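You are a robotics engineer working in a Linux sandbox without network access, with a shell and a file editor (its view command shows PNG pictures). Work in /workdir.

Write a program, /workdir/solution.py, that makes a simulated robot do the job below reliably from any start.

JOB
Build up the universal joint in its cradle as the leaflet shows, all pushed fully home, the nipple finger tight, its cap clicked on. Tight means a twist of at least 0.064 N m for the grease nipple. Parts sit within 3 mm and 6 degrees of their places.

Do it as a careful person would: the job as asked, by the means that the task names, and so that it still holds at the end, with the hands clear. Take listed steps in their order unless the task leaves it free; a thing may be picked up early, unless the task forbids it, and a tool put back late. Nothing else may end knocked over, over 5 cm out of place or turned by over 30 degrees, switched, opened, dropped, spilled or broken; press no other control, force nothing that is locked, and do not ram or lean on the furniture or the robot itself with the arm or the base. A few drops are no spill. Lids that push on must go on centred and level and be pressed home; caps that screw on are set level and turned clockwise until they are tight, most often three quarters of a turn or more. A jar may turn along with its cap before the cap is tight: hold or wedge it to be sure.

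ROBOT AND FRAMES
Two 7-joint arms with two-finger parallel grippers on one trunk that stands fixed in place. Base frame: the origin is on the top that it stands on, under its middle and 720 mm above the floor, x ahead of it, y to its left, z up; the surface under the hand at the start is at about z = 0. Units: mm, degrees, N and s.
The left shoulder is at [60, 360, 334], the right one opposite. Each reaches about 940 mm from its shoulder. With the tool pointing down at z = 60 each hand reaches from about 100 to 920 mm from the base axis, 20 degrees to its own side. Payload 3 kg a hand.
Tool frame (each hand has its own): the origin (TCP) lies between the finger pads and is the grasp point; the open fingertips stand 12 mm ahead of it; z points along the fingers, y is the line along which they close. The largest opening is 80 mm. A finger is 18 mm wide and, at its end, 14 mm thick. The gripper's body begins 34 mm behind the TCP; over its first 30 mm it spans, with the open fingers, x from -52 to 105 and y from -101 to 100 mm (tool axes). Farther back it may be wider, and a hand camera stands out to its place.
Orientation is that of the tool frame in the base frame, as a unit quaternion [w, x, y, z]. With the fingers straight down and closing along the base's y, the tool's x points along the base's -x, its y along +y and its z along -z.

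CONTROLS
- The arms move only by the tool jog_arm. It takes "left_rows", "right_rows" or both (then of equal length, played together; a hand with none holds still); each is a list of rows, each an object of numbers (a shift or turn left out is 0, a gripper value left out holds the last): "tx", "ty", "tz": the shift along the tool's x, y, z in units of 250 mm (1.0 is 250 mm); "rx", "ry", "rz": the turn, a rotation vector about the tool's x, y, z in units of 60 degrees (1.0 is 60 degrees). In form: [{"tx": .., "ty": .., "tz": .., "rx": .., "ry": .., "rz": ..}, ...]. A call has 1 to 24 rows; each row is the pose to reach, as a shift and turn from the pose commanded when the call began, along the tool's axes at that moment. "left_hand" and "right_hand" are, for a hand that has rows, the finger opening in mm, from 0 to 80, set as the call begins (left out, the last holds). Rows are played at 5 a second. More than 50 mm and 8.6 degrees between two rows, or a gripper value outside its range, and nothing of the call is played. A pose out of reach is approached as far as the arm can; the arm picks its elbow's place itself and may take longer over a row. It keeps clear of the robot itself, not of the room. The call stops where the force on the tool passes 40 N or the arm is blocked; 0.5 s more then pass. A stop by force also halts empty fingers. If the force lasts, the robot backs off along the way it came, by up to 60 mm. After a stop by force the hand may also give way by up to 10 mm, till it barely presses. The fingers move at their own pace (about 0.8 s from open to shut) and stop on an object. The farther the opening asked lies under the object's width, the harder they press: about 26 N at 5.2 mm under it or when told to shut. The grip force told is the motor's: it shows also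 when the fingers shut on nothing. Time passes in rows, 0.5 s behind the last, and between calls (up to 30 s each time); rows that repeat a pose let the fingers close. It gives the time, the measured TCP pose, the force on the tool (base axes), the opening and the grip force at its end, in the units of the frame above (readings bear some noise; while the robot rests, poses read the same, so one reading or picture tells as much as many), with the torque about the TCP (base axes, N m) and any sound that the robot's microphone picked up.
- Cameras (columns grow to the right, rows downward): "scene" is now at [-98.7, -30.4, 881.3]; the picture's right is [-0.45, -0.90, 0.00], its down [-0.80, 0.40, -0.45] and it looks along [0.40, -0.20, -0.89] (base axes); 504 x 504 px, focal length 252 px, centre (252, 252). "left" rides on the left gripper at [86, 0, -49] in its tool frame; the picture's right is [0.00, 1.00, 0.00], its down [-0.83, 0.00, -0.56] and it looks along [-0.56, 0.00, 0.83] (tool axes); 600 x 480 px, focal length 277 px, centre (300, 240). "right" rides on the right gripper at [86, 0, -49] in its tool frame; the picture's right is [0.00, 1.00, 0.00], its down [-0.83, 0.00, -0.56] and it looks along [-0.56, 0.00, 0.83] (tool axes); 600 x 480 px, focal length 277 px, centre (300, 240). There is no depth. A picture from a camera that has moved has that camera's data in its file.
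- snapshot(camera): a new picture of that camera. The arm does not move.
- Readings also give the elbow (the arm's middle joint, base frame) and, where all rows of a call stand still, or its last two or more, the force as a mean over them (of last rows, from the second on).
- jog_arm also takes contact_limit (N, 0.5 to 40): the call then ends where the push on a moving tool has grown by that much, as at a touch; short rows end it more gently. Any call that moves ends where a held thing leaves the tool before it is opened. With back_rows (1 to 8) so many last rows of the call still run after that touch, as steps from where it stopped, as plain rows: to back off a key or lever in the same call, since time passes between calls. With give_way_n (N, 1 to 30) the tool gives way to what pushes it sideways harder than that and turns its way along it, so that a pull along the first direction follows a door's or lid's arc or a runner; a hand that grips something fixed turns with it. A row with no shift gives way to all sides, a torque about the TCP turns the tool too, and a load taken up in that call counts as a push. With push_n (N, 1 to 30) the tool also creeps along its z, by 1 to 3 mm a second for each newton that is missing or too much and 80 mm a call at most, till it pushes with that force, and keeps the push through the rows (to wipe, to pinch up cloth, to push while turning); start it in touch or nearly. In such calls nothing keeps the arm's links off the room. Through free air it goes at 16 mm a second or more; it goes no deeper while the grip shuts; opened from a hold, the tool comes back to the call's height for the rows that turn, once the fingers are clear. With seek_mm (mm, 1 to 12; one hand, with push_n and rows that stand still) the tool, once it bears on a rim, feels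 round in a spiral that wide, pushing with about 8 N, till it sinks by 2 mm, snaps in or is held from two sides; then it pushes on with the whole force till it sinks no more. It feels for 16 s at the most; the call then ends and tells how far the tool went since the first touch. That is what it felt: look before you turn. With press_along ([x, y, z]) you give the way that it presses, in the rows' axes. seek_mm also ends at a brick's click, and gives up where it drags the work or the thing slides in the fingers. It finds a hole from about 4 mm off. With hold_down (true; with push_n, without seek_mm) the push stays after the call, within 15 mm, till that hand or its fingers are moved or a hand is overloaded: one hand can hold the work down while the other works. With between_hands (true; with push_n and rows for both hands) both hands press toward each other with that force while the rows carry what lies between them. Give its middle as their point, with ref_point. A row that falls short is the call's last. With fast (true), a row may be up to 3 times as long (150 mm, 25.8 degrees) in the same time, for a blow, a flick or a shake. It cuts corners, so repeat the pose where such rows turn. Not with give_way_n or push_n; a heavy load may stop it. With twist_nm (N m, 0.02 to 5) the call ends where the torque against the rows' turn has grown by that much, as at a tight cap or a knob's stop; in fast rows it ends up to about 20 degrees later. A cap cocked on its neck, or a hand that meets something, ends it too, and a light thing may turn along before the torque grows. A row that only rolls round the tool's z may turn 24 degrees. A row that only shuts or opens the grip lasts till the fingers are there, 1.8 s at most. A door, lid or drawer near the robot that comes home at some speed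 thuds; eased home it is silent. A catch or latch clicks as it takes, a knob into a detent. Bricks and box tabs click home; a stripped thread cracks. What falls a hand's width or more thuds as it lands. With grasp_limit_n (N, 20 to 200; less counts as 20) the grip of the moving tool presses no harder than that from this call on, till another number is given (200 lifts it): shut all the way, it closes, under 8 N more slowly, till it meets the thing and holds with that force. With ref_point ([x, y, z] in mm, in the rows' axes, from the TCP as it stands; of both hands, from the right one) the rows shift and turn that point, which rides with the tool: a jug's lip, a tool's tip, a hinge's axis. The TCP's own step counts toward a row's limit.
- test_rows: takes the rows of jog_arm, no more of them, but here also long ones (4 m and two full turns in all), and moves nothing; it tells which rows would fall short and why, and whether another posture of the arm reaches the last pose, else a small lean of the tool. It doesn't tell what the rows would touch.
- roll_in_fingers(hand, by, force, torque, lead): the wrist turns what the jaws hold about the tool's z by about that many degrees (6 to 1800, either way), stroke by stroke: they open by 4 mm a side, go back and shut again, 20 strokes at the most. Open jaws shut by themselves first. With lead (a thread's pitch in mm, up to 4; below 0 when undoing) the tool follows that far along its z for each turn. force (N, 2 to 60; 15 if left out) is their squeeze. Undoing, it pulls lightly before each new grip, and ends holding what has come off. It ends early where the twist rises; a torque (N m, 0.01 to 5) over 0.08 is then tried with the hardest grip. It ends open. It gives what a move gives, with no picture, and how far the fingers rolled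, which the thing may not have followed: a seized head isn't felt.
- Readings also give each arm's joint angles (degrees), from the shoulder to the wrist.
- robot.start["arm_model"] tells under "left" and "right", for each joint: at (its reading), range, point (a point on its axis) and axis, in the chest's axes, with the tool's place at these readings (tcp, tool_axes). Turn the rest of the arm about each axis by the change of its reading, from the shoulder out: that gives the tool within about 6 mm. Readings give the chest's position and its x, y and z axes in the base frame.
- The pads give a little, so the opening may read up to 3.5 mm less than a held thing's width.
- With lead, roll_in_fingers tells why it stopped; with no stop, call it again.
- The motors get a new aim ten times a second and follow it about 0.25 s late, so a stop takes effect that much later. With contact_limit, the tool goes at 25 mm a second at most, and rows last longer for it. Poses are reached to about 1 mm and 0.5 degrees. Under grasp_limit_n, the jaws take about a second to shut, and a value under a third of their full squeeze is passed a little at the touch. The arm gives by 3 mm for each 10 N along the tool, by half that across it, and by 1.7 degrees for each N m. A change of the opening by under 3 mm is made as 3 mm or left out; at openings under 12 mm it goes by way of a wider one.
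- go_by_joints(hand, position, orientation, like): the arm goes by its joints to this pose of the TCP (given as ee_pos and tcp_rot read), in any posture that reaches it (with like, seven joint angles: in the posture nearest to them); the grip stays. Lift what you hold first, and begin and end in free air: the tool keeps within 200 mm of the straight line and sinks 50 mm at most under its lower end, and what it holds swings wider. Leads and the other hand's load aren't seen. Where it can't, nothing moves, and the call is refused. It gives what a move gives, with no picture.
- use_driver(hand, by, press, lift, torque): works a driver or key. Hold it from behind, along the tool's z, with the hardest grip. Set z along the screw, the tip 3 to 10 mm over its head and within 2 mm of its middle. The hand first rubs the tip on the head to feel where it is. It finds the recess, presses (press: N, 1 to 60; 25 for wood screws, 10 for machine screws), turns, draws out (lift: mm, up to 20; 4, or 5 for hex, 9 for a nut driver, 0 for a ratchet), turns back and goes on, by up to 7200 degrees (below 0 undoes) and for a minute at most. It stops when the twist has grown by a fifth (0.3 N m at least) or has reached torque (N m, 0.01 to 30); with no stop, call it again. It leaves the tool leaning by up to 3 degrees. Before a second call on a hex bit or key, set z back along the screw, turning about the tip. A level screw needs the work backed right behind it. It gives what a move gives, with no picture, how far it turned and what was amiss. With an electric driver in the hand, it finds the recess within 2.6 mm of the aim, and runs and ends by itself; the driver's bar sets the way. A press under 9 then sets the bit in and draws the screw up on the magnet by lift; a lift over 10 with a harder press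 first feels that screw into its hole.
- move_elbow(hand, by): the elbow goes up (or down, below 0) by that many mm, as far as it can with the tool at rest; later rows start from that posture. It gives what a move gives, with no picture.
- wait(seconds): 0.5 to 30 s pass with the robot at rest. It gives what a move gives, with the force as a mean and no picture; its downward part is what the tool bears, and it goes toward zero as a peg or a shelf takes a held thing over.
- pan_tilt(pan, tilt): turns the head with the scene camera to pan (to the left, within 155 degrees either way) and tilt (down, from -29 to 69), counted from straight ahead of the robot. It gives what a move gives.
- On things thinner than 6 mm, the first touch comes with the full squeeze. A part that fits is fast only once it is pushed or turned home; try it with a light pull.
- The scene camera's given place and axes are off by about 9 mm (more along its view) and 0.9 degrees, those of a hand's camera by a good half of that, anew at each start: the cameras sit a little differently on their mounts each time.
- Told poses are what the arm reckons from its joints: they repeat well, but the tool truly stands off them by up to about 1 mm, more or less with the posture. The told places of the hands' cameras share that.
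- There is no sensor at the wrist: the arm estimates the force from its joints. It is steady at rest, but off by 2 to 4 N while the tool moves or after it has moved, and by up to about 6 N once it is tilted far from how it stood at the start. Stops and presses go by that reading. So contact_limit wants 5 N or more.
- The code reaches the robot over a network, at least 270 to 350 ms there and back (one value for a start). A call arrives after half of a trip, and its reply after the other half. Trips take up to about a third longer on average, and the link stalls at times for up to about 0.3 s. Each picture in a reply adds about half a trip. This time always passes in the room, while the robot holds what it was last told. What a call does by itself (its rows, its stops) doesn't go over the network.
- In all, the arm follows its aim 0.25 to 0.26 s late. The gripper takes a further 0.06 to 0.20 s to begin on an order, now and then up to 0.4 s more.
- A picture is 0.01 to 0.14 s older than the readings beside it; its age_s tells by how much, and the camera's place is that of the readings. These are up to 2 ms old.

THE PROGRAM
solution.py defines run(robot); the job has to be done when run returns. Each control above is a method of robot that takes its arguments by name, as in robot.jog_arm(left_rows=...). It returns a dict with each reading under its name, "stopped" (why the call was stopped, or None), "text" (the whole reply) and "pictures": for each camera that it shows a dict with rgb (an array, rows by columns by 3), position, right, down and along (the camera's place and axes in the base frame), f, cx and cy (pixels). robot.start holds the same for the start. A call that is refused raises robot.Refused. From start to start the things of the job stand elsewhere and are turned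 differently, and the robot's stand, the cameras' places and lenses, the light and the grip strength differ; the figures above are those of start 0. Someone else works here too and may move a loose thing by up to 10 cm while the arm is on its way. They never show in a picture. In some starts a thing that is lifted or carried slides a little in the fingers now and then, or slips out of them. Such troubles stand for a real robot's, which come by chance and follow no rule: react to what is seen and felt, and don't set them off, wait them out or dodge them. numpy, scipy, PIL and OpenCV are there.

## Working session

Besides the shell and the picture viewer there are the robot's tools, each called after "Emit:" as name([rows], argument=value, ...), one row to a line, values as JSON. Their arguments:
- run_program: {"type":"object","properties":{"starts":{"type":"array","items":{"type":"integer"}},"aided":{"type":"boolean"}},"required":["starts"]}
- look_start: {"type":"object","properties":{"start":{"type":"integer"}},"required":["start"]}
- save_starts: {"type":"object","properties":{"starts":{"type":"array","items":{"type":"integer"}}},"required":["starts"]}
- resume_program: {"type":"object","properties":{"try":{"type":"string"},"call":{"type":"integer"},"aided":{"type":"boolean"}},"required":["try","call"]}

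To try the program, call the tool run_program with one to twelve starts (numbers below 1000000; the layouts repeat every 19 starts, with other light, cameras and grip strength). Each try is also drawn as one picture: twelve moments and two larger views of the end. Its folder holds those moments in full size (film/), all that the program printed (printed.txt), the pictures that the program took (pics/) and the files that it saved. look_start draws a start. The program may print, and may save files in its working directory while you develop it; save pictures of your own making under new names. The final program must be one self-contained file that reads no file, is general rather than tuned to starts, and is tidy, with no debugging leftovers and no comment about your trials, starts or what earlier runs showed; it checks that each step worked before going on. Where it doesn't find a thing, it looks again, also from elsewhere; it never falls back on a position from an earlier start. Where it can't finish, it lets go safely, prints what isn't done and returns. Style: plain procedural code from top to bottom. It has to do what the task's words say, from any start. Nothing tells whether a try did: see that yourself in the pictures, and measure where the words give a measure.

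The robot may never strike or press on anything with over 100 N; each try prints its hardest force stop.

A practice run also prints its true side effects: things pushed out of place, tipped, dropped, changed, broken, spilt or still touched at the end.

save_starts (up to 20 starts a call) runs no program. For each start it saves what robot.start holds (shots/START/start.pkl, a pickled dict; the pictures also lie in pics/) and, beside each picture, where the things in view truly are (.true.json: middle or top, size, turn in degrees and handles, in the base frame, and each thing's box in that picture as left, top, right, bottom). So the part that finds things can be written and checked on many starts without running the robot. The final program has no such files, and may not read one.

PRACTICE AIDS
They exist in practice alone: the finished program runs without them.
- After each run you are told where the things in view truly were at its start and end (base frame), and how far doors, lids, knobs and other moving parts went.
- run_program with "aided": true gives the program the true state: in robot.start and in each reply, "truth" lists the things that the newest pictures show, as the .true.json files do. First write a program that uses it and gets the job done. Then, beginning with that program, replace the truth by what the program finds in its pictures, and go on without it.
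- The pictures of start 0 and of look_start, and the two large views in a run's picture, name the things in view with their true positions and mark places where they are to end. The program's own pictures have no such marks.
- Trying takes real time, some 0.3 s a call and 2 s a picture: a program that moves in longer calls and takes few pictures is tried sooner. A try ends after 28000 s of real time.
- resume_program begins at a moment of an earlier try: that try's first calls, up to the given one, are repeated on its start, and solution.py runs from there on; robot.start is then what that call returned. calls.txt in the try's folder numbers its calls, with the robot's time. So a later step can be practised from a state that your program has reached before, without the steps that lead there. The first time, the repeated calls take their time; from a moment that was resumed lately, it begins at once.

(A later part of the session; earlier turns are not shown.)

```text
   jog l 993.5 [280.6, -181.9, 156.7] e [-0.3, -0.3, -0.5, 0.2] F [-0.5, 0.4, -1.4] op 25.9 0.1 J [62, 20, 6, 120, -3, 40, -20]   
   cross v107 [ 280.9  -236.41   93.75] [ 0.02  0.03 -0.1 ] 0.83
   seated v107 seal [0. 1. 0.] 38.23 tilt 0.2      support 0.92 contrast 0.77
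   begin right merit 0.98 at [ 333.2 -202.7  192.6] z [-0.48 -0.28 -0.83] x [-0.72 -0.41  0.56]
   goq l 997.8 [439.7, -62.5, 233.3] e [0.4, 0.0, -0.3, 0.1] F [-0.4, -2.4, 1.3] op 25.9 0.0 J [44, 10, 4, 121, -2, 49, -18] 0  
   goq l 999.3 [533.9, 102.6, 306.7] e [0.6, 0.3, 0.0, 0.3] F [-0.2, -2.4, 1.0] op 25.9 0.0 J [33, 0, -4, 122, -2, 57, -15] 7  
   goq l 1001.1 [552.4, 280.4, 373.8] e [-0.3, 0.3, 0.2, 0.3] F [1.5, -0.5, 0.7] op 25.9 0.1 J [8, -10, 2, 124, 0, 66, -13] 0  
   goq l 1003.4 [503.2, 437.0, 432.0] e [0.4, -1.2, -0.4, 0.2] F [-0.5, -0.9, 2.1] op 25.9 0.1 J [-9, -20, -1, 125, 0, 75, -10] 0  
   goq r 1005.0 [389.4, -227.8, 425.8] e [0.1, -0.3, -0.7, 0.2] F [-2.7, -0.7, 1.2] op 24.0 0.1 J [28, -26, -6, 128, 0, 94, 0] 0  
   goq r 1006.6 [333.3, -203.0, 192.4] e [0.1, -0.3, -0.2, 0.4] F [-2.4, 0.8, 0.8] op 24.0 0.1 J [41, -6, -11, 146, -1, 74, 1] 0  
   cross v108 [ 280.53 -236.96   94.6 ] [ 0.04  0.05 -0.16] 0.84
   seated v108 cup [-1. -0. -0.] 55.64 tilt 0.2      support 0.86 contrast 1.00
   cross v108 [ 280.52 -236.98   94.39] [ 0.03  0.05 -0.15] 0.85
   seated v108 cup [1. 0. 0.] 54.92 tilt 0.5      support 0.93 contrast 1.00
   cross v108 [ 280.53 -236.98   94.44] [ 0.03  0.04 -0.15] 0.85
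   seated v108 seal [0. 1. 0.] 38.59 tilt 0.2      support 1.00 contrast 0.65
   cross v108 [ 280.53 -236.99   94.41] [ 0.03  0.04 -0.16] 0.85
   seated v108 cup [-0. -1. -0.] 56.51 tilt 0.3      support 0.86 contrast 1.00
   goq r 1012.4 [389.3, -226.9, 426.6] e [-0.2, -0.3, 0.0, 0.4] F [-2.5, 2.1, -0.5] op 24.0 0.2 J [29, -26, -6, 128, -1, 94, 0] 0  
   goq r 1014.1 [287.5, -299.0, 645.9] e [-0.4, -0.2, 0.2, 0.3] F [-1.8, 0.9, 1.1] op 24.0 0.0 J [14, -45, 0, 110, 0, 115, 0] 0  
The universal joint is built up.
END 1014.1 calls 472

start 32: the program ran to its end; ended at 813 s after 359 calls; force stops 0; side effects: none; picture: runs/025_start32/film.png
truly, at the start (base frame, mm): dust ring middle [255.0, -87.0, 33.0], turned -90.0 degrees; rubber seal middle [255.0, -7.0, 33.0], turned -90.0 degrees; needle cup middle [265.0, -385.0, 34.0], turned -90.0 degrees; dust ring middle [313.0, -87.0, 33.0], turned -90.0 degrees; rubber seal middle [313.0, -7.0, 33.0], turned -90.0 degrees; needle cup middle [265.0, -465.0, 34.0], turned -90.0 degrees; dust ring middle [371.0, -87.0, 33.0], turned -90.0 degrees; rubber seal middle [371.0, -7.0, 33.0], turned -90.0 degrees; needle cup middle [350.0, -385.0, 34.0], turned -90.0 degrees; dust ring middle [429.0, -87.0, 33.0], turned -90.0 degrees; rubber seal middle [429.0, -7.0, 33.0], turned -90.0 degrees; needle cup middle [350.0, -465.0, 34.0], turned -90.0 degrees; grease nipple middle [435.0, -386.0, 33.0], turned -90.0 degrees; dust cap middle [386.0, -490.0, 22.0], turned -45.0 degrees; new filter element middle [420.0, 116.0, 50.0], turned -90.0 degrees; lorry joint cross middle [330.0, -236.0, 94.0], turned -90.0 degrees
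truly, at the end (base frame, mm): dust ring middle [330.0, -203.0, 94.0], turned 0.0 degrees; rubber seal middle [369.0, -237.0, 94.0], turned -90.0 degrees; needle cup middle [274.0, -236.0, 94.0], turned 90.0 degrees; dust ring middle [363.0, -236.0, 94.0], turned -90.0 degrees; rubber seal middle [330.0, -197.0, 94.0], turned 0.0 degrees; needle cup middle [330.0, -181.0, 94.0], turned 0.0 degrees; dust ring middle [329.0, -270.0, 94.0], turned 180.0 degrees; rubber seal middle [329.0, -275.0, 94.0], turned 180.0 degrees; needle cup middle [385.0, -237.0, 94.0], turned -90.0 degrees; dust ring middle [296.0, -236.0, 94.0], turned 90.0 degrees; rubber seal middle [290.0, -236.0, 94.0], turned 90.0 degrees; needle cup middle [329.0, -292.0, 94.0], turned 180.0 degrees; grease nipple middle [330.0, -236.0, 117.0], turned 92.0 degrees; dust cap middle [330.0, -236.0, 127.0], turned -45.0 degrees; wing nut middle [350.0, 291.0, 157.0], turned -90.0 degrees; copper washer middle [350.0, 291.0, 143.0], turned -90.0 degrees
-489.6, 31.7] e [0.2, -0.3, -0.1, 0.3] F [-1.0, 0.4, 0.8] op 12.8 38.0 J [-1, 19, -15, 148, -13, 36, -19]   
   jog r 783.9 [390.5, -489.1, 142.1] e [-0.1, 0.2, 0.3, 0.1] F [0.7, -1.9, -2.9] op 12.8 38.0 J [0, -1, -16, 150, -16, 54, -19]   
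STEP cap [0. 0. 1.] [0. 0. 1.] right 783.9 calls 346
   begin right merit 0.76 at [ 335.2 -235.3  149.8] z [-0.41 -0.11 -0.91] x [-0.88 -0.23  0.42]
   goq r 785.9 [351.2, -230.8, 186.0] e [-0.3, 0.2, -0.2, 0.3] F [1.0, -1.4, -3.2] op 12.8 38.1 J [24, -11, -2, 152, 3, 63, 6] 2  
   held v85 cap [-0.49 -0.05  0.26] [0.  0.4 0. ]  0.8
   cross v85 [ 328.92 -236.31   92.67] [ 0.01 -0.01 -0.38] 0.9
   jog r 790.9 [334.0, -234.8, 149.0] e [-0.5, 0.0, -0.5, 0.4] F [0.2, -0.9, 0.3] op 12.8 38.1 J [25, -8, -2, 157, 4, 56, 5]   
   cross v86 [ 329.16 -236.23   92.67] [-0.01 -0.05 -0.37] 0.89
   held v86 cap [-0.14 -0.05 -0.02] [0.  0.2 0. ]  0.87
   jog r 798.0 [334.8, -234.5, 136.9] e [0.3, 0.2, 6.3, 0.4] F [0.1, -0.7, -0.7] op 12.8 37.7 J [25, -6, -2, 157, 4, 53, 5]  {'heard': 'snap'} stopped in row 22 (right hand): the force on the tool changed by as mu
   taken to 34.34 snap
   jog r 800.8 [357.7, -228.8, 191.6] e [-1.1, -0.6, 0.1, 0.2] F [-0.8, -1.1, -4.6] op 23.8 0.1 J [24, -11, -2, 151, 3, 64, 6]   
   cross v87 [ 329.1  -236.08   92.62] [-0.01 -0.04 -0.38] 0.91
   seated v87 cap [0. 0. 1.] 34.29 tilt 0.2      support 0.72 contrast 1.00
   begin right merit 0.95 at [ 378.5 -262.4  187.9] z [-0.48  0.28 -0.83] x [-0.72  0.41  0.56]
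   goq r 804.6 [378.5, -262.7, 187.9] e [-0.0, -0.3, -0.0, 0.5] F [-0.9, 0.4, -2.8] op 23.8 0.1 J [29, -8, -22, 149, 19, 66, 26] 2  
   cross v88 [ 328.98 -236.06   92.78] [-0.01  0.08 -0.34] 0.88
   seated v88 cup [-1. -0. -0.] 55.56 tilt 0.2      support 0.81 contrast 1.00
   cross v88 [ 328.98 -236.06   92.76] [-0.01  0.07 -0.33] 0.88
   seated v88 cup [-0. -1. -0.] 55.5 tilt 0.2      support 0.83 contrast 1.00
   cross v88 [ 328.98 -236.06   92.76] [-0.01  0.08 -0.33] 0.88
   seated v88 cup [1. 0. 0.] 55.4 tilt 0.5      support 0.95 contrast 1.00
   cross v88 [ 328.97 -236.06   92.74] [-0.01  0.08 -0.34] 0.88
   seated v88 cup [0. 1. 0.] 55.35 tilt 0.4      support 0.85 contrast 1.00
   goq r 810.8 [409.5, -258.7, 426.4] e [0.0, -0.6, 0.5, 0.3] F [0.7, -2.4, -0.9] op 23.8 0.1 J [23, -26, -12, 130, 9, 91, 13] 0  
   goq r 812.4 [287.3, -298.8, 646.6] e [-0.6, 0.2, 0.5, 0.3] F [1.8, -1.3, -0.9] op 23.8 0.1 J [15, -45, 0, 110, 0, 115, 0] 0  
The universal joint is built up.
END 812.4 calls 359

start 33: the program ran to its end; ended at 854 s after 382 calls; force stops 0; side effects: none; picture: runs/025_start33/film.png
truly, at the start (base frame, mm): 
truly, at the end (base frame, mm): dust ring middle [331.0, -153.0, 94.0], turned -1.0 degrees; rubber seal middle [367.0, -187.0, 94.0], turned -92.0 degrees; needle cup middle [274.0, -185.0, 94.0], turned 89.0 degrees; dust ring middle [329.0, -220.0, 94.0], turned 179.0 degrees; rubber seal middle [331.0, -147.0, 94.0], turned -1.0 degrees; needle cup middle [385.0, -187.0, 94.0], turned -92.0 degrees; dust ring middle [420.0, -225.0, 18.0], turned -30.0 degrees; rubber seal middle [329.0, -225.0, 94.0], turned 179.0 degrees; needle cup middle [329.0, -242.0, 94.0], turned 179.0 degrees; dust ring middle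 [296.0, -185.0, 94.0], turned 89.0 degrees; rubber seal middle [291.0, -185.0, 94.0], turned 89.0 degrees; needle cup middle [331.0, -131.0, 94.0], turned -1.0 degrees; grease nipple middle [330.0, -186.0, 117.0], turned 120.0 degrees; dust cap middle [330.0, -186.0, 127.0], turned 136.0 degrees; wing nut middle [350.0, 341.0, 157.0], turned -90.0 degrees; copper washer middle [350.0, 341.0, 143.0], turned -90.0 degrees
 149.6] z [-0.37 -0.2  -0.91] x [ 0.8   0.43 -0.42]
   goq l 818.5 [432.9, -311.4, 321.0] e [-0.8, -0.7, -0.6, 0.2] F [1.8, -1.6, 0.3] op 12.4 41.2 J [55, 30, 4, 85, 27, 46, -109] 2  
   goq l 820.3 [349.6, -176.7, 185.4] e [-0.8, -1.0, -0.5, 0.2] F [1.1, 0.3, 0.1] op 12.4 41.4 J [54, 23, 3, 111, 30, 53, -115] 3  
   held v88 cap [-0.09 -0.01  0.51] [ 0.1  0.2 -0. ]  0.81
   cross v88 [ 329.26 -186.37   93.25] [-0.03 -0.01 -1.61] 0.82
   jog l 826.1 [334.8, -183.1, 149.9] e [-0.1, 0.1, -0.6, 0.3] F [0.0, -0.8, 0.8] op 12.4 40.7 J [54, 26, 4, 112, 32, 48, -116]   
   cross v89 [ 329.57 -186.26   93.47] [ 0.04 -0.06 -1.65] 0.8
   held v89 cap [-0.67 -0.02  0.4 ] [ 0.1  0.2 -0. ]  0.81
   jog l 833.1 [336.8, -182.6, 137.5] e [0.9, 0.2, 5.7, 0.3] F [-0.1, 3.6, 14.4] op 12.4 41.1 J [53, 27, 5, 112, 33, 47, -118]  {'heard': 'snap'} 
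   taken to 33.71 snap
   jog l 836.4 [357.9, -170.6, 186.3] e [-0.4, -0.2, 0.2, 0.4] F [0.7, -1.6, 0.8] op 24.4 0.1 J [52, 22, 4, 111, 30, 53, -116]   
   cross v90 [ 329.27 -186.2    93.41] [-0.03 -0.01 -1.65] 0.85
   seated v90 cap [0. 0. 1.] 33.68 tilt 0.6      support 0.80 contrast 0.72
   begin left merit 0.97 at [ 301.9 -133.8  190.4] z [ 0.28 -0.48 -0.83] x [ 0.41 -0.72  0.56]
   goq l 841.1 [301.9, -133.9, 190.2] e [0.0, -0.1, -0.2, 0.3] F [0.8, -2.5, 0.9] op 24.4 0.1 J [82, 10, -17, 147, 0, -11, -175] 2  
   cross v91 [ 330.06 -186.52   92.67] [-0.04 -0.01 -1.53] 0.85
   seated v91 cup [-1. -0. -0.] 55.56 tilt 0.3      support 0.78 contrast 1.00
   cross v91 [ 330.08 -186.52   92.63] [-0.04 -0.01 -1.53] 0.85
   seated v91 cup [-0. -1. -0.] 55.64 tilt 0.4      support 0.84 contrast 1.00
   cross v91 [ 330.08 -186.52   92.6 ] [-0.02 -0.02 -1.52] 0.85
   seated v91 cup [0. 1. 0.] 55.65 tilt 0.7      support 0.84 contrast 1.00
   cross v91 [ 330.08 -186.52   92.59] [-0.03 -0.01 -1.52] 0.85
   seated v91 cup [1. 0. 0.] 55.33 tilt 0.3      support 0.80 contrast 1.00
   goq l 847.5 [448.0, -38.1, 234.2] e [-0.1, -0.0, -0.3, 0.2] F [-0.4, -4.5, 0.1] op 24.4 0.1 J [60, 2, -14, 142, 0, 11, -134] 1  
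   goq l 849.5 [541.8, 111.8, 293.1] e [-0.0, 0.6, 0.3, 0.2] F [-0.2, -2.0, 1.2] op 24.4 0.0 J [35, -5, -8, 136, 0, 32, -92] 0  
   goq l 851.5 [561.4, 283.9, 360.4] e [0.1, 0.4, -0.1, 0.1] F [0.3, -1.9, 0.7] op 24.4 0.1 J [15, -12, -6, 130, -1, 54, -51] 2  
   goq l 853.5 [502.8, 438.9, 432.0] e [-0.1, 1.0, -0.5, 0.0] F [1.2, -0.2, 1.2] op 24.4 0.1 J [-9, -20, -1, 125, 0, 75, -10] 1  
The universal joint is built up.
END 853.5 calls 382

start 35: the program ran to its end; ended at 798 s after 355 calls; force stops 1, the hardest at 40 N; side effects: none; picture: runs/025_start35/film.png
truly, at the start (base frame, mm): 
truly, at the end (base frame, mm): dust ring middle [240.0, -112.0, 18.0], turned -21.0 degrees; rubber seal middle [280.0, -150.0, 94.0], turned -1.0 degrees; needle cup middle [281.0, -131.0, 94.0], turned -2.0 degrees; dust ring middle [313.0, -188.0, 94.0], turned -91.0 degrees; rubber seal middle [319.0, -188.0, 94.0], turned -91.0 degrees; needle cup middle [335.0, -188.0, 94.0], turned -91.0 degrees; dust ring middle [320.0, -39.0, 33.0], turned -90.0 degrees; rubber seal middle [243.0, -187.0, 94.0], turned 89.0 degrees; needle cup middle [225.0, -186.0, 94.0], turned 89.0 degrees; dust ring middle [279.0, -221.0, 94.0], turned 179.0 degrees; rubber seal middle [279.0, -226.0, 94.0], turned 179.0 degrees; needle cup middle [279.0, -243.0, 94.0], turned 179.0 degrees; grease nipple middle [280.0, -187.0, 117.0], turned 60.0 degrees; dust cap middle [280.0, -187.0, 127.0], turned -82.0 degrees; wing nut middle [300.0, 341.0, 157.0], turned -90.0 degrees; copper washer middle [300.0, 341.0, 143.0], turned -90.0 degrees
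2, 1.8, -0.3] op 12.7 36.2 J [64, 62, 7, 70, 0, 33, -24]   
   jog l 763.8 [336.6, -381.8, 140.6] e [0.3, 0.7, -0.5, 0.3] F [1.0, 1.3, -1.6] op 12.5 36.1 J [63, 50, 8, 75, -1, 41, -23]   
STEP cap [0. 0. 1.] [0. 0. 1.] left 763.8 calls 341
   begin left merit 0.88 at [ 279.6 -187.1  148. ] z [ 0.13 -0.23 -0.96] x [-0.46  0.85 -0.26]
   goq l 765.6 [417.1, -333.7, 343.4] e [0.1, 0.1, 0.7, 0.2] F [1.4, 1.7, -1.3] op 12.5 36.1 J [59, 26, 4, 94, -4, 24, -8] 0  
   goq l 767.7 [274.3, -177.9, 186.4] e [-0.3, -0.1, -0.2, 0.1] F [0.5, 0.6, -1.1] op 12.5 36.0 J [69, 12, 0, 132, -5, 21, 11] 0  
   held v85 cap [0.14 0.03 0.39] [-0.   0.6  0. ]  0.86
   cross v85 [ 279.72 -188.37   92.8 ] [-0.04  0.03 -1.08] 0.78
   jog l 772.7 [279.5, -188.0, 148.4] e [-0.3, 0.4, -0.3, 0.1] F [0.9, 1.5, -1.7] op 12.5 36.0 J [69, 18, -1, 130, -5, 16, 12]   
   cross v86 [ 279.43 -188.23   93.15] [-0.03  0.13 -1.17] 0.77
   held v86 cap [-0.23 -0.03  0.18] [-0.   0.3  0. ]  0.85
   jog l 779.7 [279.4, -188.0, 136.0] e [0.0, -0.0, 5.8, 0.1] F [-1.4, 4.5, 12.2] op 12.5 35.9 J [69, 20, -1, 130, -6, 14, 12]  {'heard': 'snap'} 
   taken to 33.84 snap
   jog l 783.0 [272.1, -172.9, 188.2] e [0.6, 0.3, 0.4, 0.0] F [2.2, 0.9, -0.5] op 23.6 0.0 J [68, 11, 0, 133, -5, 20, 12]   
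   cross v87 [ 279.9  -188.61   93.  ] [-0.04  0.07 -1.1 ] 0.8
   seated v87 cap [0. 0. 1.] 33.98 tilt 0.3      support 0.78 contrast 0.68
   begin left merit 0.94 at [ 333.8 -186.5  195.7] z [-0.56  0.   -0.83] x [-0.83  0.    0.56]
   goq l 787.7 [333.5, -186.3, 195.5] e [-0.3, 0.2, -0.2, 0.2] F [0.3, 0.2, -1.6] op 23.6 0.1 J [55, 31, 0, 96, 28, 76, 43] 1  
   cross v88 [ 278.86 -187.61   92.44] [-0.1   0.01 -1.06] 0.84
   seated v88 cup [-0. -1. -0.] 55.64 tilt 0.5      support 0.83 contrast 1.00
   cross v88 [ 278.86 -187.59   92.38] [-0.09  0.01 -1.07] 0.84
   seated v88 cup [1. 0. 0.] 55.57 tilt 0.4      support 0.91 contrast 1.00
   cross v88 [ 278.89 -187.59   92.44] [-0.09  0.   -1.07] 0.84
   seated v88 cup [-1. -0. -0.] 55.48 tilt 0.6      support 0.78 contrast 1.00
   cross v88 [ 278.89 -187.59   92.4 ] [-0.09 -0.01 -1.07] 0.84
   seated v88 cup [0. 1. 0.] 56.27 tilt 1.2      support 0.79 contrast 1.00
   goq l 794.6 [542.8, 109.3, 332.9] e [0.3, -1.6, -0.9, 0.2] F [0.3, 1.0, -1.2] op 23.6 0.1 J [24, 6, -2, 110, 14, 76, 17] 1  
   goq l 797.3 [503.5, 436.7, 432.4] e [0.6, -1.6, 0.0, 0.4] F [0.6, -0.4, -0.4] op 23.6 0.0 J [-9, -20, 0, 125, 0, 75, -10] 0  
The universal joint is built up.
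END 797.3 calls 355
```

```bash
cd /workdir; for s in 21 23 34 19 22 26 28 29 30 32 33 35; do echo "== $s"; grep -n 'slipped\|^LOST\|SLID\|leaves\|left the\|refused\|thud' runs/025_start$s/printed.txt | grep -v "^[0-9]*:   stroke refused" | sed -e 's/J \[[^]]*\]//' | cut -c1-210 | head -14; done
```

```text
== 21
559:LOST cup [-1. -0. -0.] 874.9
606:LOST seal [-1. -0. -0.] 920.0
642:LOST dust ring [-1. -0. -0.] 947.7
== 23
406:   held v68 cup [-0.6   0.04  0.19] [-0.   9.8  0.1] SLID 0.78
641:LOST cup [-0. -1. -0.] 991.6
== 34
236:LOST seal [0. 1. 0.] 309.2
266:LOST seal [1. 0. 0.] 341.9
330:LOST seal [-0. -1. -0.] 423.8
410:   held v64 cup [-2.35  0.02  1.46] [ 0.1  0.2 -0.1] SLID 0.95
443:   held v70 cup [-2.17 -0.05  2.01] [ 0.  -0.1 -0. ] SLID 0.9
550:   held v88 cap [3.39 0.11 3.91] [ 0.  -7.3  0. ] SLID 0.8
559:   held v89 cap [-3.98 -0.06 -3.2 ] [ 0.  15.1  0. ] SLID 0.84
== 19
393:   held v68 cup [-2.94 -0.18  2.5 ] [-0.1  0.3 -0.4] SLID 0.88
426:   held v74 cup [-2.48 -0.02  2.25] [0.  2.9 0.1] SLID 0.93
== 22
== 26
494:The cap has slipped out of the fingers.
495:   goq l 797.8 [434.3, -260.5, 270.2] e [104.2, -73.5, 83.4, 14.0] F [-1.7, -1.7, 2.5] op 0.0 20.4  19 {'heard': 'thud', 'stopped (left hand)': 'the held thing left the tool; the commanded pose is now the m
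501:LOST cap [0. 0. 1.] 801.0
== 28
139:LOST dust ring [1. 0. 0.] 189.2
206:LOST dust ring [0. 1. 0.] 262.7
== 29
43:The dust ring has slipped out of the fingers.
44:   goq l 56.0 [433.1, -144.8, 176.4] e [-12.1, 79.1, -86.1, 74.9] F [-1.2, -0.5, 3.1] op 0.0 22.6  69 {'heard': 'thud', 'stopped (left hand)': 'the held thing left the tool; the commanded pose is now the mea
49:LOST dust ring [-1. -0. -0.] 58.6
78:The dust ring has slipped out of the fingers.
79:   jog l 90.5 [254.4, -108.7, 137.1] e [-1.0, 0.0, -13.1, 0.2] F [0.0, -0.9, 0.8] op 0.0 25.1    stopped in row 7 (left hand): the held thing left the tool; the comman
84:LOST dust ring [0. 1. 0.] 93.7
297:The seal has slipped out of the fingers.
298:   jog l 389.9 [312.4, -29.3, 149.9] e [0.1, 0.2, 0.3, 0.2] F [-1.0, 0.4, -0.2] op 0.0 24.8    stopped in row 7 (left hand): the held thing left the tool; the comman
303:LOST seal [1. 0. 0.] 393.0
== 30
171:LOST dust ring [-0. -1. -0.] 242.1
458:   held v76 cup [-2.28 -0.05  1.32] [-0.1 -0.7 -0.4] SLID 0.93
626:LOST cup [0. 1. 0.] 951.8
== 32
== 33
118:The dust ring has slipped out of the fingers.
119:   jog l 162.4 [387.5, -210.7, 110.5] e [3.0, -0.5, 0.6, 0.1] F [0.7, 0.0, 0.8] op 0.0 27.8    stopped in row 18 (left hand): the held thing left the tool; the comma
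125:LOST dust ring [1. 0. 0.] 167.7
== 35
41:The dust ring has slipped out of the fingers.
42:   jog l 56.6 [320.1, -58.8, 108.2] e [0.3, 0.7, -41.7, 0.1] F [0.8, 0.6, -0.5] op 0.0 28.1    stopped in row 6 (left hand): the held thing left the tool; the comman
50:LOST dust ring [-1. -0. -0.] 65.3
86:The dust ring has slipped out of the fingers.
87:   goq l 107.4 [271.8, -102.3, 144.8] e [-30.1, 12.8, 3.2, 25.4] F [0.7, -0.4, -1.2] op 0.0 27.9  22 {'heard': 'thud', 'stopped (left hand)': 'the held thing left the tool; the commanded pose is now the meas
92:LOST dust ring [0. 1. 0.] 110.0
```

```bash
cd /workdir; cat > dev/lg.sh <<'EOF'
#!/bin/bash
# lg.sh RUNDIR from to
f=/workdir/runs/$1/log.txt; [ -f $f ] || f=/workdir/runs/$1/printed.txt
sed -n "$2,$3p" $f | grep -v '^   goq . [0-9.]* .*[0-9]  $' | sed -e 's/J \[[^]]*\]//' -e 's/stopped in row/ROW/' -e 's/(left hand)//; s/(right hand)//; s/the force on the tool changed.*/FORCE/; s/  */ /g; s/, / /g' | cut -c1-${4:-190}
EOF
chmod +x dev/lg.sh; echo 29; dev/lg.sh 025_start29 34 48; dev/lg.sh 025_start29 70 83;  dev/lg.sh 025_start29 289 302; echo 33; dev/lg.sh 025_start33 105 124; echo 35; dev/lg.sh 025_start35 34 49;  dev/lg.sh 025_start35 76 91; echo 26; dev/lg.sh 025_start26 484 497
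```

```text
29
 begin left merit 1.14 at [ 428.8 -109.6 40. ] z [-0. -0. -1.] x [ 0. 1. -0.]
 resting v9 dust ring [428.44 -87.97 32.91] [-0.36 0.03 -0.06] [ 1. -0.01 -0.01] support 0.89 contrast 0.88
 jog l 50.1 [428.5 -109.8 39.7] e [0.3 -0.2 -0.2 0.3] F [1.0 0.4 1.4] op 18.6 0.0 
 jog l 51.9 [428.5 -109.7 39.9] e [0.3 -0.1 -0.0 0.3] F [0.4 -0.6 2.4] op 4.7 32.5 
 jog l 54.1 [428.4 -109.4 150.3] e [-0.3 0.2 0.4 0.2] F [1.3 -1.1 0.1] op 4.7 32.3 
STEP dust ring [-1. -0. -0.] [-1. -0. -0.] left 54.1 calls 32
 begin left merit 0.92 at [ 258.7 -214.5 100.8] z [-0. -0. -1.] x [-0.01 -1. 0. ]
The dust ring has slipped out of the fingers.
 goq l 56.0 [433.1 -144.8 176.4] e [-12.1 79.1 -86.1 74.9] F [-1.2 -0.5 3.1] op 0.0 22.6 69 {'heard': 'thud' 'stopped ': 'the held thing left the tool; the commanded pose is now the measured
STEP dust ring [-1. -0. -0.] [-1. -0. -0.] None 56.0 calls 33
 begin left merit 0.94 at [ 273.9 -267.5 308.2] z [ 0.48 0.28 -0.83] x [0.72 0.41 0.56]
 kit [ 329.45 -235.31 94.29] [-0.06 0.05 -0.1 ] [0.82]
 dust ring [448.0 -120.0 33.0] -117.0 90
STEP dust ring [0. 1. 0.] None kit 75.4 calls 48
 begin left merit 1.26 at [ 254.6 -107.8 40.2] z [-0. -0. -1.] x [ 0. 1. -0.]
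 resting v14 dust ring [254.7 -87.14 33.17] [ 0.05 -0.9 -0.03] [ 1. -0.01 -0.01] support 0.86 contrast 0.87
 jog l 86.7 [255.0 -109.1 40.1] e [0.4 -0.4 -0.1 0.3] F [0.4 -1.0 1.4] op 18.0 0.1 
 jog l 88.5 [254.9 -109.0 40.1] e [0.3 -0.3 -0.1 0.3] F [0.2 -0.8 1.3] op 4.7 32.1 
The dust ring has slipped out of the fingers.
 jog l 90.5 [254.4 -108.7 137.1] e [-1.0 0.0 -13.1 0.2] F [0.0 -0.9 0.8] op 0.0 25.1 ROW 7 : the held thing left the tool; the comman
STEP dust ring [0. 1. 0.] [0. 1. 0.] None 90.5 calls 55
 begin left merit 0.94 at [ 273.7 -267.2 308.3] z [ 0.48 0.28 -0.83] x [0.72 0.41 0.56]
 kit [ 329.76 -235.15 94.36] [-0.06 0.05 -0.11] [0.84]
 cross v48 [ 329.62 -236.3 93.44] [ 0.01 -0.02 -0.28] 0.85
 seated v48 seal [0. 1. 0.] 37.18 tilt 0.5 support 0.75 contrast 0.78
STEP seal [1. 0. 0.] None kit 378.1 calls 201
 begin left merit 1.27 at [313.2 -28. 39.7] z [-0. -0. -1.] x [ 0. 1. -0.]
 resting v49 seal [312.81 -7.92 32.54] [-0.41 -1.56 -0.1 ] [1. 0. 0.] support 0.94 contrast 0.79
 jog l 385.8 [312.7 -30.0 39.6] e [-0.1 -0.5 0.0 0.2] F [0.1 -0.6 1.3] op 17.4 0.0 
 jog l 387.5 [312.8 -29.5 39.5] e [0.0 0.0 -0.1 0.2] F [0.5 -0.7 1.5] op 5.6 31.8 
The seal has slipped out of the fingers.
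 jog l 389.9 [312.4 -29.3 149.9] e [0.1 0.2 0.3 0.2] F [-1.0 0.4 -0.2] op 0.0 24.8 ROW 7 : the held thing left the tool; the comman
STEP seal [1. 0. 0.] [1. 0. 0.] None 389.9 calls 207
 begin left merit 0.93 at [ 265.9 -235.4 307.9] z [ 0.56 -0. -0.83] x [ 0.83 -0. 0.56]
 kit [ 330.09 -234.66 94.36] [-0.06 0.06 -0.2 ] [0.8]
33
 jog l 145.8 [371.5 -58.6 39.7] e [0.1 0.1 -0.4 0.2] F [0.8 -0.9 -0.1] op 18.4 0.1 
 jog l 147.7 [371.5 -58.6 39.8] e [0.1 0.1 -0.3 0.2] F [0.9 -0.8 0.0] op 4.3 41.4 
 jog l 149.9 [372.0 -57.8 149.9] e [-0.2 0.9 -0.2 0.2] F [0.9 -1.2 -1.1] op 4.0 41.4 
STEP dust ring [1. 0. 0.] [1. 0. 0.] left 149.9 calls 81
 begin left merit 0.96 at [ 401.3 -207.5 101.2] z [ 0. 0. -1.] x [0. 1. 0.]
 held v22 dust ring 1 [ 0.04 -0. 0.03] 0.09 [0.2 0.21]
 held v22 dust ring 223 [2.87 0. 8.91] 1.0 [0.2 0.1]
 cross v22 [ 330.62 -186.3 93.89] [ 0. -0.06 -0.09] 0.73
 jog l 155.7 [401.1 -210.7 109.4] e [-0.4 0.1 -0.2 0.1] F [0.3 -0.4 2.4] op 4.0 41.2 
 cross v23 [ 330.65 -185.72 94.15] [ 0.01 -0.15 -0.18] 0.67
 held v23 dust ring 1 [-0.03 0. -0.02] 1.0 [0.2 0.1]
 jog l 158.2 [397.6 -210.2 110.4] e [0.1 0.1 0.5 0.1] F [1.0 -1.5 0.6] op 4.0 40.5 
The dust ring has slipped out of the fingers.
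 jog l 162.4 [387.5 -210.7 110.5] e [3.0 -0.5 0.6 0.1] F [0.7 0.0 0.8] op 0.0 27.8 ROW 18 : the held thing left the tool; the comma
 jog l 165.3 [387.8 -210.4 169.9] e [0.4 0.4 -0.6 0.0] F [0.2 -1.0 0.3] op 12.0 0.1 
STEP dust ring [1. 0. 0.] [1. 0. 0.] None 165.3 calls 89
 begin left merit 0.95 at [ 271.1 -217.6 301.2] z [ 0.48 0.28 -0.83] x [0.72 0.41 0.56]
 kit [ 330.63 -185.28 94.53] [-0.06 0.05 -0.13] [0.79]
35
STEP dust ring [-1. -0. -0.] None kit 39.0 calls 25
 begin left merit 1.14 at [320.5 -59.1 39.9] z [-0. -0. -1.] x [ 0. 1. -0.]
 resting v9 dust ring [320.88 -37.96 32.86] [ 0.34 -0.42 -0.04] [ 1. -0.01 0.01] support 0.94 contrast 0.85
 jog l 52.8 [320.8 -59.9 40.2] e [0.1 -0.3 0.3 0.1] F [0.9 -1.8 -0.9] op 17.9 0.2 
 jog l 54.7 [320.8 -59.9 40.4] e [0.1 -0.3 0.5 0.0] F [0.8 -1.9 -0.1] op 4.6 36.7 
The dust ring has slipped out of the fingers.
 jog l 56.6 [320.1 -58.8 108.2] e [0.3 0.7 -41.7 0.1] F [0.8 0.6 -0.5] op 0.0 28.1 ROW 6 : the held thing left the tool; the comman
STEP dust ring [-1. -0. -0.] [-1. -0. -0.] None 56.6 calls 32
 begin right merit 0.97 at [ 313.5 -127. 295.8] z [-0.28 -0.48 -0.83] x [-0.41 -0.72 0.56]
 kit [ 280.21 -185.95 94.12] [-0.05 0.05 -0.06] [0.83]
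 resting v14 dust ring [204.63 -37.99 32.95] [-0.69 -1.07 -0.09] [ 1. -0.01 -0. ] support 0.97 contrast 0.83
 jog l 100.7 [205.0 -59.3 40.2] e [0.5 0.3 0.2 0.2] F [0.8 -0.4 -1.5] op 18.1 0.1 
 jog l 102.6 [204.9 -59.3 40.2] e [0.4 0.3 0.2 0.2] F [0.9 -0.5 -1.3] op 4.4 36.0 
 jog l 104.9 [204.1 -59.3 149.9] e [-0.4 0.3 -0.1 0.2] F [0.3 0.0 -1.0] op 4.4 35.8 
STEP dust ring [0. 1. 0.] [0. 1. 0.] left 104.9 calls 61
 begin left merit 0.98 at [ 301.8 -115.1 101.6] z [-0. -0. -1.] x [-1. -0. 0.]
The dust ring has slipped out of the fingers.
 goq l 107.4 [271.8 -102.3 144.8] e [-30.1 12.8 3.2 25.4] F [0.7 -0.4 -1.2] op 0.0 27.9 22 {'heard': 'thud' 'stopped ': 'the held thing left the tool; the commanded pose is now the measured 
STEP dust ring [0. 1. 0.] [0. 1. 0.] None 107.4 calls 62
 begin left merit 0.95 at [ 332.9 -153.4 307.2] z [-0.48 -0.28 -0.83] x [-0.72 -0.41 0.56]
 kit [ 279.21 -187.75 94.21] [-0.06 0.05 -0.2 ] [0.82]
26
 begin left merit 1.28 at [ 429.6 -305.1 29.1] z [-0. 0. -1.] x [ 0.5 -0.87 -0. ]
 resting v84 cap [ 429.49 -304.03 22.15] [-0.1 1.04 0.04] [ 0. -0. 1.] support 0.78 contrast 0.93
 jog l 790.3 [429.6 -304.5 28.9] e [0.1 -0.4 -0.3 0.3] F [-3.7 -0.6 3.7] op 26.4 0.1 
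 jog l 792.1 [429.7 -304.4 29.0] e [0.2 -0.3 -0.2 0.3] F [-3.7 -0.6 3.7] op 13.0 28.7 
 jog l 794.4 [429.6 -304.6 139.7] e [-0.2 0.0 0.6 0.2] F [-3.4 0.2 3.0] op 13.0 29.4 
STEP cap [0. 0. 1.] [0. 0. 1.] left 794.4 calls 338
 begin left merit 0.97 at [ 330.1 -187.1 146.8] z [ 0. -0. -1.] x [ 0.48 -0.87 0. ]
The cap has slipped out of the fingers.
 goq l 797.8 [434.3 -260.5 270.2] e [104.2 -73.5 83.4 14.0] F [-1.7 -1.7 2.5] op 0.0 20.4 19 {'heard': 'thud' 'stopped ': 'the held thing left the tool; the commanded pose is now the measure
STEP cap [0. 0. 1.] [0. 0. 1.] None 797.8 calls 340
 begin left merit 0.97 at [ 293.1 -125.1 311.9] z [ 0.28 -0.48 -0.83] x [ 0.41 -0.72 0.56]
```

```bash
cd /workdir; echo 21; dev/lg.sh 025_start21 478 558 150 | grep -v 'cross v\|spot_cap\|kit \['
```

```text
21
STEP nipple [0. 0. 1.] [0. 0. 1.] cross 676.2 calls 337
 begin left merit 0.97 at [ 317.5 -257.9 147.1] z [-0. 0. -1.] x [ 0.88 0.48 -0. ]
 seated v84 nipple [0. 0. 1.] 28.26 tilt 0.2 support 0.90 contrast 0.88
 jog l 695.6 [317.1 -257.8 129.5] e [-0.1 -0.0 -0.1 0.3] F [-2.1 -1.7 0.6] op 28.6 0.0 
 roll l 744.8 [316.7 -257.5 127.2] e F [-0.8 0.5 0.1] op 24.5 0.1 {'fingers rolled': 720.0 'strokes': 6} 
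 roll l 790.0 [317.2 -257.5 125.1] e F [1.1 -0.8 -0.2] op 24.5 0.1 {'fingers rolled': 520.0 'strokes': 6} the twist at the wrist rose to the torque as
 jog l 791.8 [317.5 -256.8 184.9] e [-0.3 0.3 -0.2 0.0] F [-1.6 0.3 0.5] op 24.5 0.1 
 seated v86 nipple [0. 0. 1.] 23.96 tilt 0.2 support 0.82 contrast 0.93
 begin right merit 0.98 at [ 366.7 -226.2 198.8] z [-0.48 -0.28 -0.83] x [-0.72 -0.41 0.56]
 seated v87 cup [-1. -0. -0.] 55.21 tilt 0.1 support 0.86 contrast 1.00
 seated v87 cup [-0. -1. -0.] 55.45 tilt 0.1 support 0.87 contrast 1.00
 seated v87 cup [1. 0. 0.] 55.09 tilt 0.9 support 0.94 contrast 1.00
 seated v87 cup [0. 1. 0.] 55.21 tilt 0.2 support 0.92 contrast 1.00
STEP cap [0. 0. 1.] None kit 804.9 calls 359
 begin right merit 0.88 at [ 382.5 -229.4 31.9] z [-0.56 -0.31 -0.77] x [-0.67 -0.37 0.64]
 resting v88 cap [ 376.33 -235.3 22.15] [-0.87 -2.97 -0.03] [0. 0. 1.] support 0.95 contrast 0.76
 jog r 817.5 [381.8 -232.8 31.7] e [0.2 -0.4 -0.2 0.3] F [0.6 -0.6 -0.8] op 25.2 0.1 
 jog r 819.1 [381.7 -232.5 31.9] e [0.1 -0.1 0.0 0.3] F [0.6 -0.7 -0.8] op 12.6 30.3 
 jog r 821.3 [380.5 -232.0 140.5] e [-1.2 0.2 -1.4 0.3] F [-0.3 2.4 -5.7] op 12.6 29.6 
STEP cap [0. 0. 1.] [0. 0. 1.] right 821.3 calls 366
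 begin right merit 0.71 at [ 320.6 -253.1 150.1] z [-0.35 -0.54 -0.77] x [-0.41 -0.65 0.64]
 held v89 cap [-0.74 0.01 0.36] [-0.1 -0.1 -0.1] 0.78
 jog r 828.1 [320.3 -253.6 151.9] e [-0.0 0.1 -0.1 0.3] F [1.3 0.2 -0.2] op 12.6 29.8 
 held v90 cap [-0.2 -0.06 0.11] [-0.1 0.2 -0.1] 0.79
 jog r 835.2 [320.5 -253.3 137.4] e [0.5 0.9 5.1 0.2] F [2.1 3.5 0.1] op 12.6 30.4 {'heard': 'snap'} ROW 21 : FORCE
 taken to 33.05 snap
 jog r 838.0 [340.3 -221.4 183.3] e [-0.7 -0.4 -0.4 0.2] F [1.1 -0.9 -0.2] op 23.8 0.1 
 seated v91 cap [0. 0. 1.] 34.26 tilt 0.3 support 0.94 contrast 0.98
 begin right merit 0.97 at [ 344.2 -206.2 198.7] z [-0.28 -0.48 -0.83] x [-0.41 -0.72 0.56]
 seated v92 cup [-1. -0. -0.] 76.66 tilt 0.4 support 0.58 contrast 1.00
 seated v92 cup [-0. -1. -0.] 55.98 tilt 0.2 support 0.50 contrast 1.00
 seated v92 cup [1. 0. 0.] 61.06 tilt 0.5 support 0.88 contrast 1.00
 seated v92 cup [0. 1. 0.] 55.66 tilt 0.1 support 0.87 contrast 1.00
STEP cup [-1. -0. -0.] [-1. -0. -0.] cross 842.0 calls 377
 begin left merit 0.92 at [ 212.7 -256.7 97.6] z [-0. -0. -1.] x [ 1. -0.02 -0. ]
 jog l 864.0 [211.9 -256.8 97.6] e [0.3 -0.3 0.3 0.2] F [-1.7 -0.5 0.2] op 20.4 0.0 
 jog l 868.7 [240.8 -257.3 97.4] e [-0.3 -0.3 0.1 0.2] F [-1.0 -1.9 -1.2] op 20.4 0.1 
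 pushed to 53.47 [-1. -1.9 -1.2]
 jog l 870.9 [236.6 -256.4 158.1] e [-0.2 0.5 0.8 0.1] F [-0.1 0.4 -2.4] op 20.4 0.1 
 seated v94 cup [-1. -0. -0.] 59.89 tilt 0.2 support 0.36 contrast 1.00
STEP cup [-1. -0. -0.] [-1. -0. -0.] None 870.9 calls 389
 begin left merit 0.94 at [ 259.1 -223.3 304.1] z [ 0.48 -0.28 -0.83] x [ 0.72 -0.41 0.56]
```

```bash
cd /workdir; for s in 23 30; do echo == $s; n=$(grep -n '^STEP nipple' runs/025_start$s/printed.txt | tail -1 | cut -d: -f1); dev/lg.sh 025_start$s $n 640 150 | grep 'seated\|snap\|STEP\|roll\|pushed\|LOST'; done; for s in 34 19 22 28 32 33 35; do echo == $s; grep 'seated' runs/025_start$s/printed.txt | tail -9 | awk '{printf "%s %s%s%s %s | ", $3,$4,$5,$6,$7} END {print ""}'; done
```

```text
== 23
STEP nipple [0. 0. 1.] [0. 0. 1.] cross 746.4 calls 371
 seated v88 nipple [0. 0. 1.] 28.33 tilt 0.1 support 0.90 contrast 0.97
 roll l 808.3 [318.9 -307.5 127.2] e F [0.1 0.6 -1.5] op 24.4 0.1 {'fingers rolled': 720.0 'strokes': 5} 
 roll l 852.6 [319.1 -307.5 125.8] e F [-1.8 0.5 -1.5] op 24.4 0.1 {'fingers rolled': 536.0 'strokes': 5} the twist at the wrist rose to the torque as
 seated v90 nipple [0. 0. 1.] 24.02 tilt 0.3 support 0.90 contrast 0.75
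 seated v91 cup [-1. -0. -0.] 56.63 tilt 0.3 support 0.79 contrast 1.00
 seated v91 cup [-0. -1. -0.] 55.33 tilt 0.2 support 0.90 contrast 1.00
 seated v91 cup [1. 0. 0.] 55.45 tilt 0.1 support 0.84 contrast 1.00
 seated v91 cup [0. 1. 0.] 55.26 tilt 0.1 support 0.89 contrast 1.00
STEP cap [0. 0. 1.] None kit 859.1 calls 390
STEP cap [0. 0. 1.] [0. 0. 1.] right 887.9 calls 402
 jog r 903.6 [323.6 -310.4 137.1] e [0.6 -0.2 4.0 0.2] F [-0.7 -3.9 1.8] op 12.4 28.8 {'heard': 'snap'} ROW 22 : FORCE
 taken to 31.94 snap
 seated v95 cap [0. 0. 1.] 34.87 tilt 0.8 support 0.77 contrast 1.00
STEP cap [0. 0. 1.] [0. 0. 1.] cross 906.4 calls 411
 pushed to 33.12 [-0.6 -0.2 11.1]
 seated v97 cap [0. 0. 1.] 33.71 tilt 0.1 support 0.88 contrast 0.90
 seated v98 cup [-1. -0. -0.] 58.88 tilt 0.8 support 0.79 contrast 1.00
 seated v98 cup [-0. -1. -0.] 56.58 tilt 0.4 support 0.41 contrast 1.00
 seated v98 cup [1. 0. 0.] 55.33 tilt 0.7 support 0.92 contrast 1.00
 seated v98 cup [0. 1. 0.] 67.47 tilt 0.9 support 0.73 contrast 1.00
STEP cup [-1. -0. -0.] [-1. -0. -0.] cross 936.5 calls 427
 pushed to 56.27 [-5.1 0.9 -0.2]
 seated v100 cup [-1. -0. -0.] 54.91 tilt 2.0 support 0.81 contrast 1.00
STEP cup [0. 1. 0.] [0. 1. 0.] cross 954.6 calls 434
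 pushed to 55.24 [-0.8 0.5 -0.9]
 seated v102 cup [0. 1. 0.] 55.19 tilt 1.3 support 0.88 contrast 1.00
 seated v103 cup [-1. -0. -0.] 55.18 tilt 0.5 support 0.79 contrast 1.00
 seated v103 cup [-0. -1. -0.] 56.53 tilt 0.1 support 0.34 contrast 1.00
 seated v103 cup [1. 0. 0.] 55.34 tilt 0.5 support 0.84 contrast 1.00
 seated v103 cup [0. 1. 0.] 55.21 tilt 0.4 support 0.79 contrast 1.00
STEP cup [-0. -1. -0.] [-0. -1. -0.] None 984.8 calls 450
== 30
STEP nipple [0. 0. 1.] [0. 0. 1.] cross 758.4 calls 382
 seated v90 nipple [0. 0. 1.] 28.51 tilt 0.2 support 0.94 contrast 0.90
 roll l 808.9 [280.8 -236.2 128.3] e F [0.6 0.3 0.2] op 23.0 0.1 {'fingers rolled': 720.0 'strokes': 5} 
 roll l 852.4 [280.6 -236.0 126.6] e F [-0.7 -2.4 0.9] op 24.0 0.1 {'fingers rolled': 517.0 'strokes': 5} the twist at the wrist rose to the torque as
 seated v92 nipple [0. 0. 1.] 23.69 tilt 0.2 support 0.85 contrast 0.90
 seated v93 cup [-1. -0. -0.] 54.64 tilt 1.1 support 0.90 contrast 1.00
 seated v93 cup [1. 0. 0.] 54.98 tilt 0.8 support 0.97 contrast 1.00
 seated v93 cup [0. 1. 0.] 55.04 tilt 0.3 support 0.91 contrast 1.00
 seated v93 cup [-0. -1. -0.] 55.21 tilt 0.1 support 0.84 contrast 1.00
STEP cap [0. 0. 1.] None kit 861.9 calls 396
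STEP cap [0. 0. 1.] [0. 0. 1.] right 892.8 calls 410
 jog r 912.0 [286.5 -234.0 137.6] e [0.5 0.5 4.0 0.2] F [-3.8 1.7 16.4] op 13.1 24.1 {'heard': 'snap'} 
 taken to 32.05 snap
 seated v97 cap [0. 0. 1.] 34.36 tilt 0.1 support 0.80 contrast 1.00
STEP cap [0. 0. 1.] [0. 0. 1.] cross 915.5 calls 421
 pushed to 33.95 [ 0.5 -0.9 1.9]
 seated v99 cap [0. 0. 1.] 33.74 tilt 0.1 support 0.79 contrast 0.89
 seated v100 cup [-1. -0. -0.] 55.4 tilt 0.6 support 0.88 contrast 1.00
 seated v100 cup [1. 0. 0.] 55.08 tilt 0.4 support 0.92 contrast 1.00
 seated v100 cup [0. 1. 0.] 53.98 tilt 0.5 support 0.39 contrast 1.00
 seated v100 cup [-0. -1. -0.] 56.52 tilt 0.3 support 0.78 contrast 1.00
STEP cup [0. 1. 0.] [0. 1. 0.] None 944.5 calls 436
LOST cup [0. 1. 0.] 951.8
== 34
cup [-1.-0.-0.] 55.35 | cup [-0.-1.-0.] 55.62 | cup [1.0.0.] 54.68 | cup [0.1.0.] 55.05 | cap [0.0.1.] 34.23 | cup [-1.-0.-0.] 55.46 | cup [-0.-1.-0.] 55.71 | cup [1.0.0.] 54.93 | cup [0.1.0.] 55.05 | 
== 19
cup [-0.-1.-0.] 55.54 | cup [-1.-0.-0.] 55.31 | cup [1.0.0.] 55.78 | cup [0.1.0.] 55.75 | cap [0.0.1.] 33.34 | cup [-0.-1.-0.] 55.41 | cup [-1.-0.-0.] 55.52 | cup [1.0.0.] 55.62 | cup [0.1.0.] 55.67 | 
== 22
cup [-1.-0.-0.] 55.34 | cup [1.0.0.] 55.71 | cup [-0.-1.-0.] 56.05 | cup [0.1.0.] 55.47 | cap [0.0.1.] 33.98 | cup [-1.-0.-0.] 55.36 | cup [1.0.0.] 55.81 | cup [-0.-1.-0.] 55.99 | cup [0.1.0.] 55.53 | 
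== 28
cup [-1.-0.-0.] 55.53 | cup [-0.-1.-0.] 55.44 | cup [1.0.0.] 55.53 | cup [0.1.0.] 55.53 | cap [0.0.1.] 34.16 | cup [-1.-0.-0.] 55.6 | cup [-0.-1.-0.] 55.58 | cup [1.0.0.] 55.56 | cup [0.1.0.] 55.54 | 
== 32
cup [-1.-0.-0.] 55.53 | cup [-0.-1.-0.] 55.49 | cup [1.0.0.] 55.36 | cup [0.1.0.] 55.33 | cap [0.0.1.] 34.29 | cup [-1.-0.-0.] 55.56 | cup [-0.-1.-0.] 55.5 | cup [1.0.0.] 55.4 | cup [0.1.0.] 55.35 | 
== 33
cup [-1.-0.-0.] 55.52 | cup [-0.-1.-0.] 55.52 | cup [0.1.0.] 55.63 | cup [1.0.0.] 55.28 | cap [0.0.1.] 33.68 | cup [-1.-0.-0.] 55.56 | cup [-0.-1.-0.] 55.64 | cup [0.1.0.] 55.65 | cup [1.0.0.] 55.33 | 
== 35
cup [-0.-1.-0.] 55.46 | cup [1.0.0.] 55.71 | cup [-1.-0.-0.] 55.39 | cup [0.1.0.] 56.3 | cap [0.0.1.] 33.98 | cup [-0.-1.-0.] 55.64 | cup [1.0.0.] 55.57 | cup [-1.-0.-0.] 55.48 | cup [0.1.0.] 56.27 | 
```

```bash
cd /workdir; python3 dev/show.py 025:21 2 600 90 91 92 93 full bare; ls runs/025_start21/film | head -20
```

```text
00_0s.png
01_43s.png
02_71s.png
03_112s.png
04_160s.png
05_229s.png
06_284s.png
07_397s.png
08_560s.png
09_745s.png
10_835s.png
11_981s.png
```

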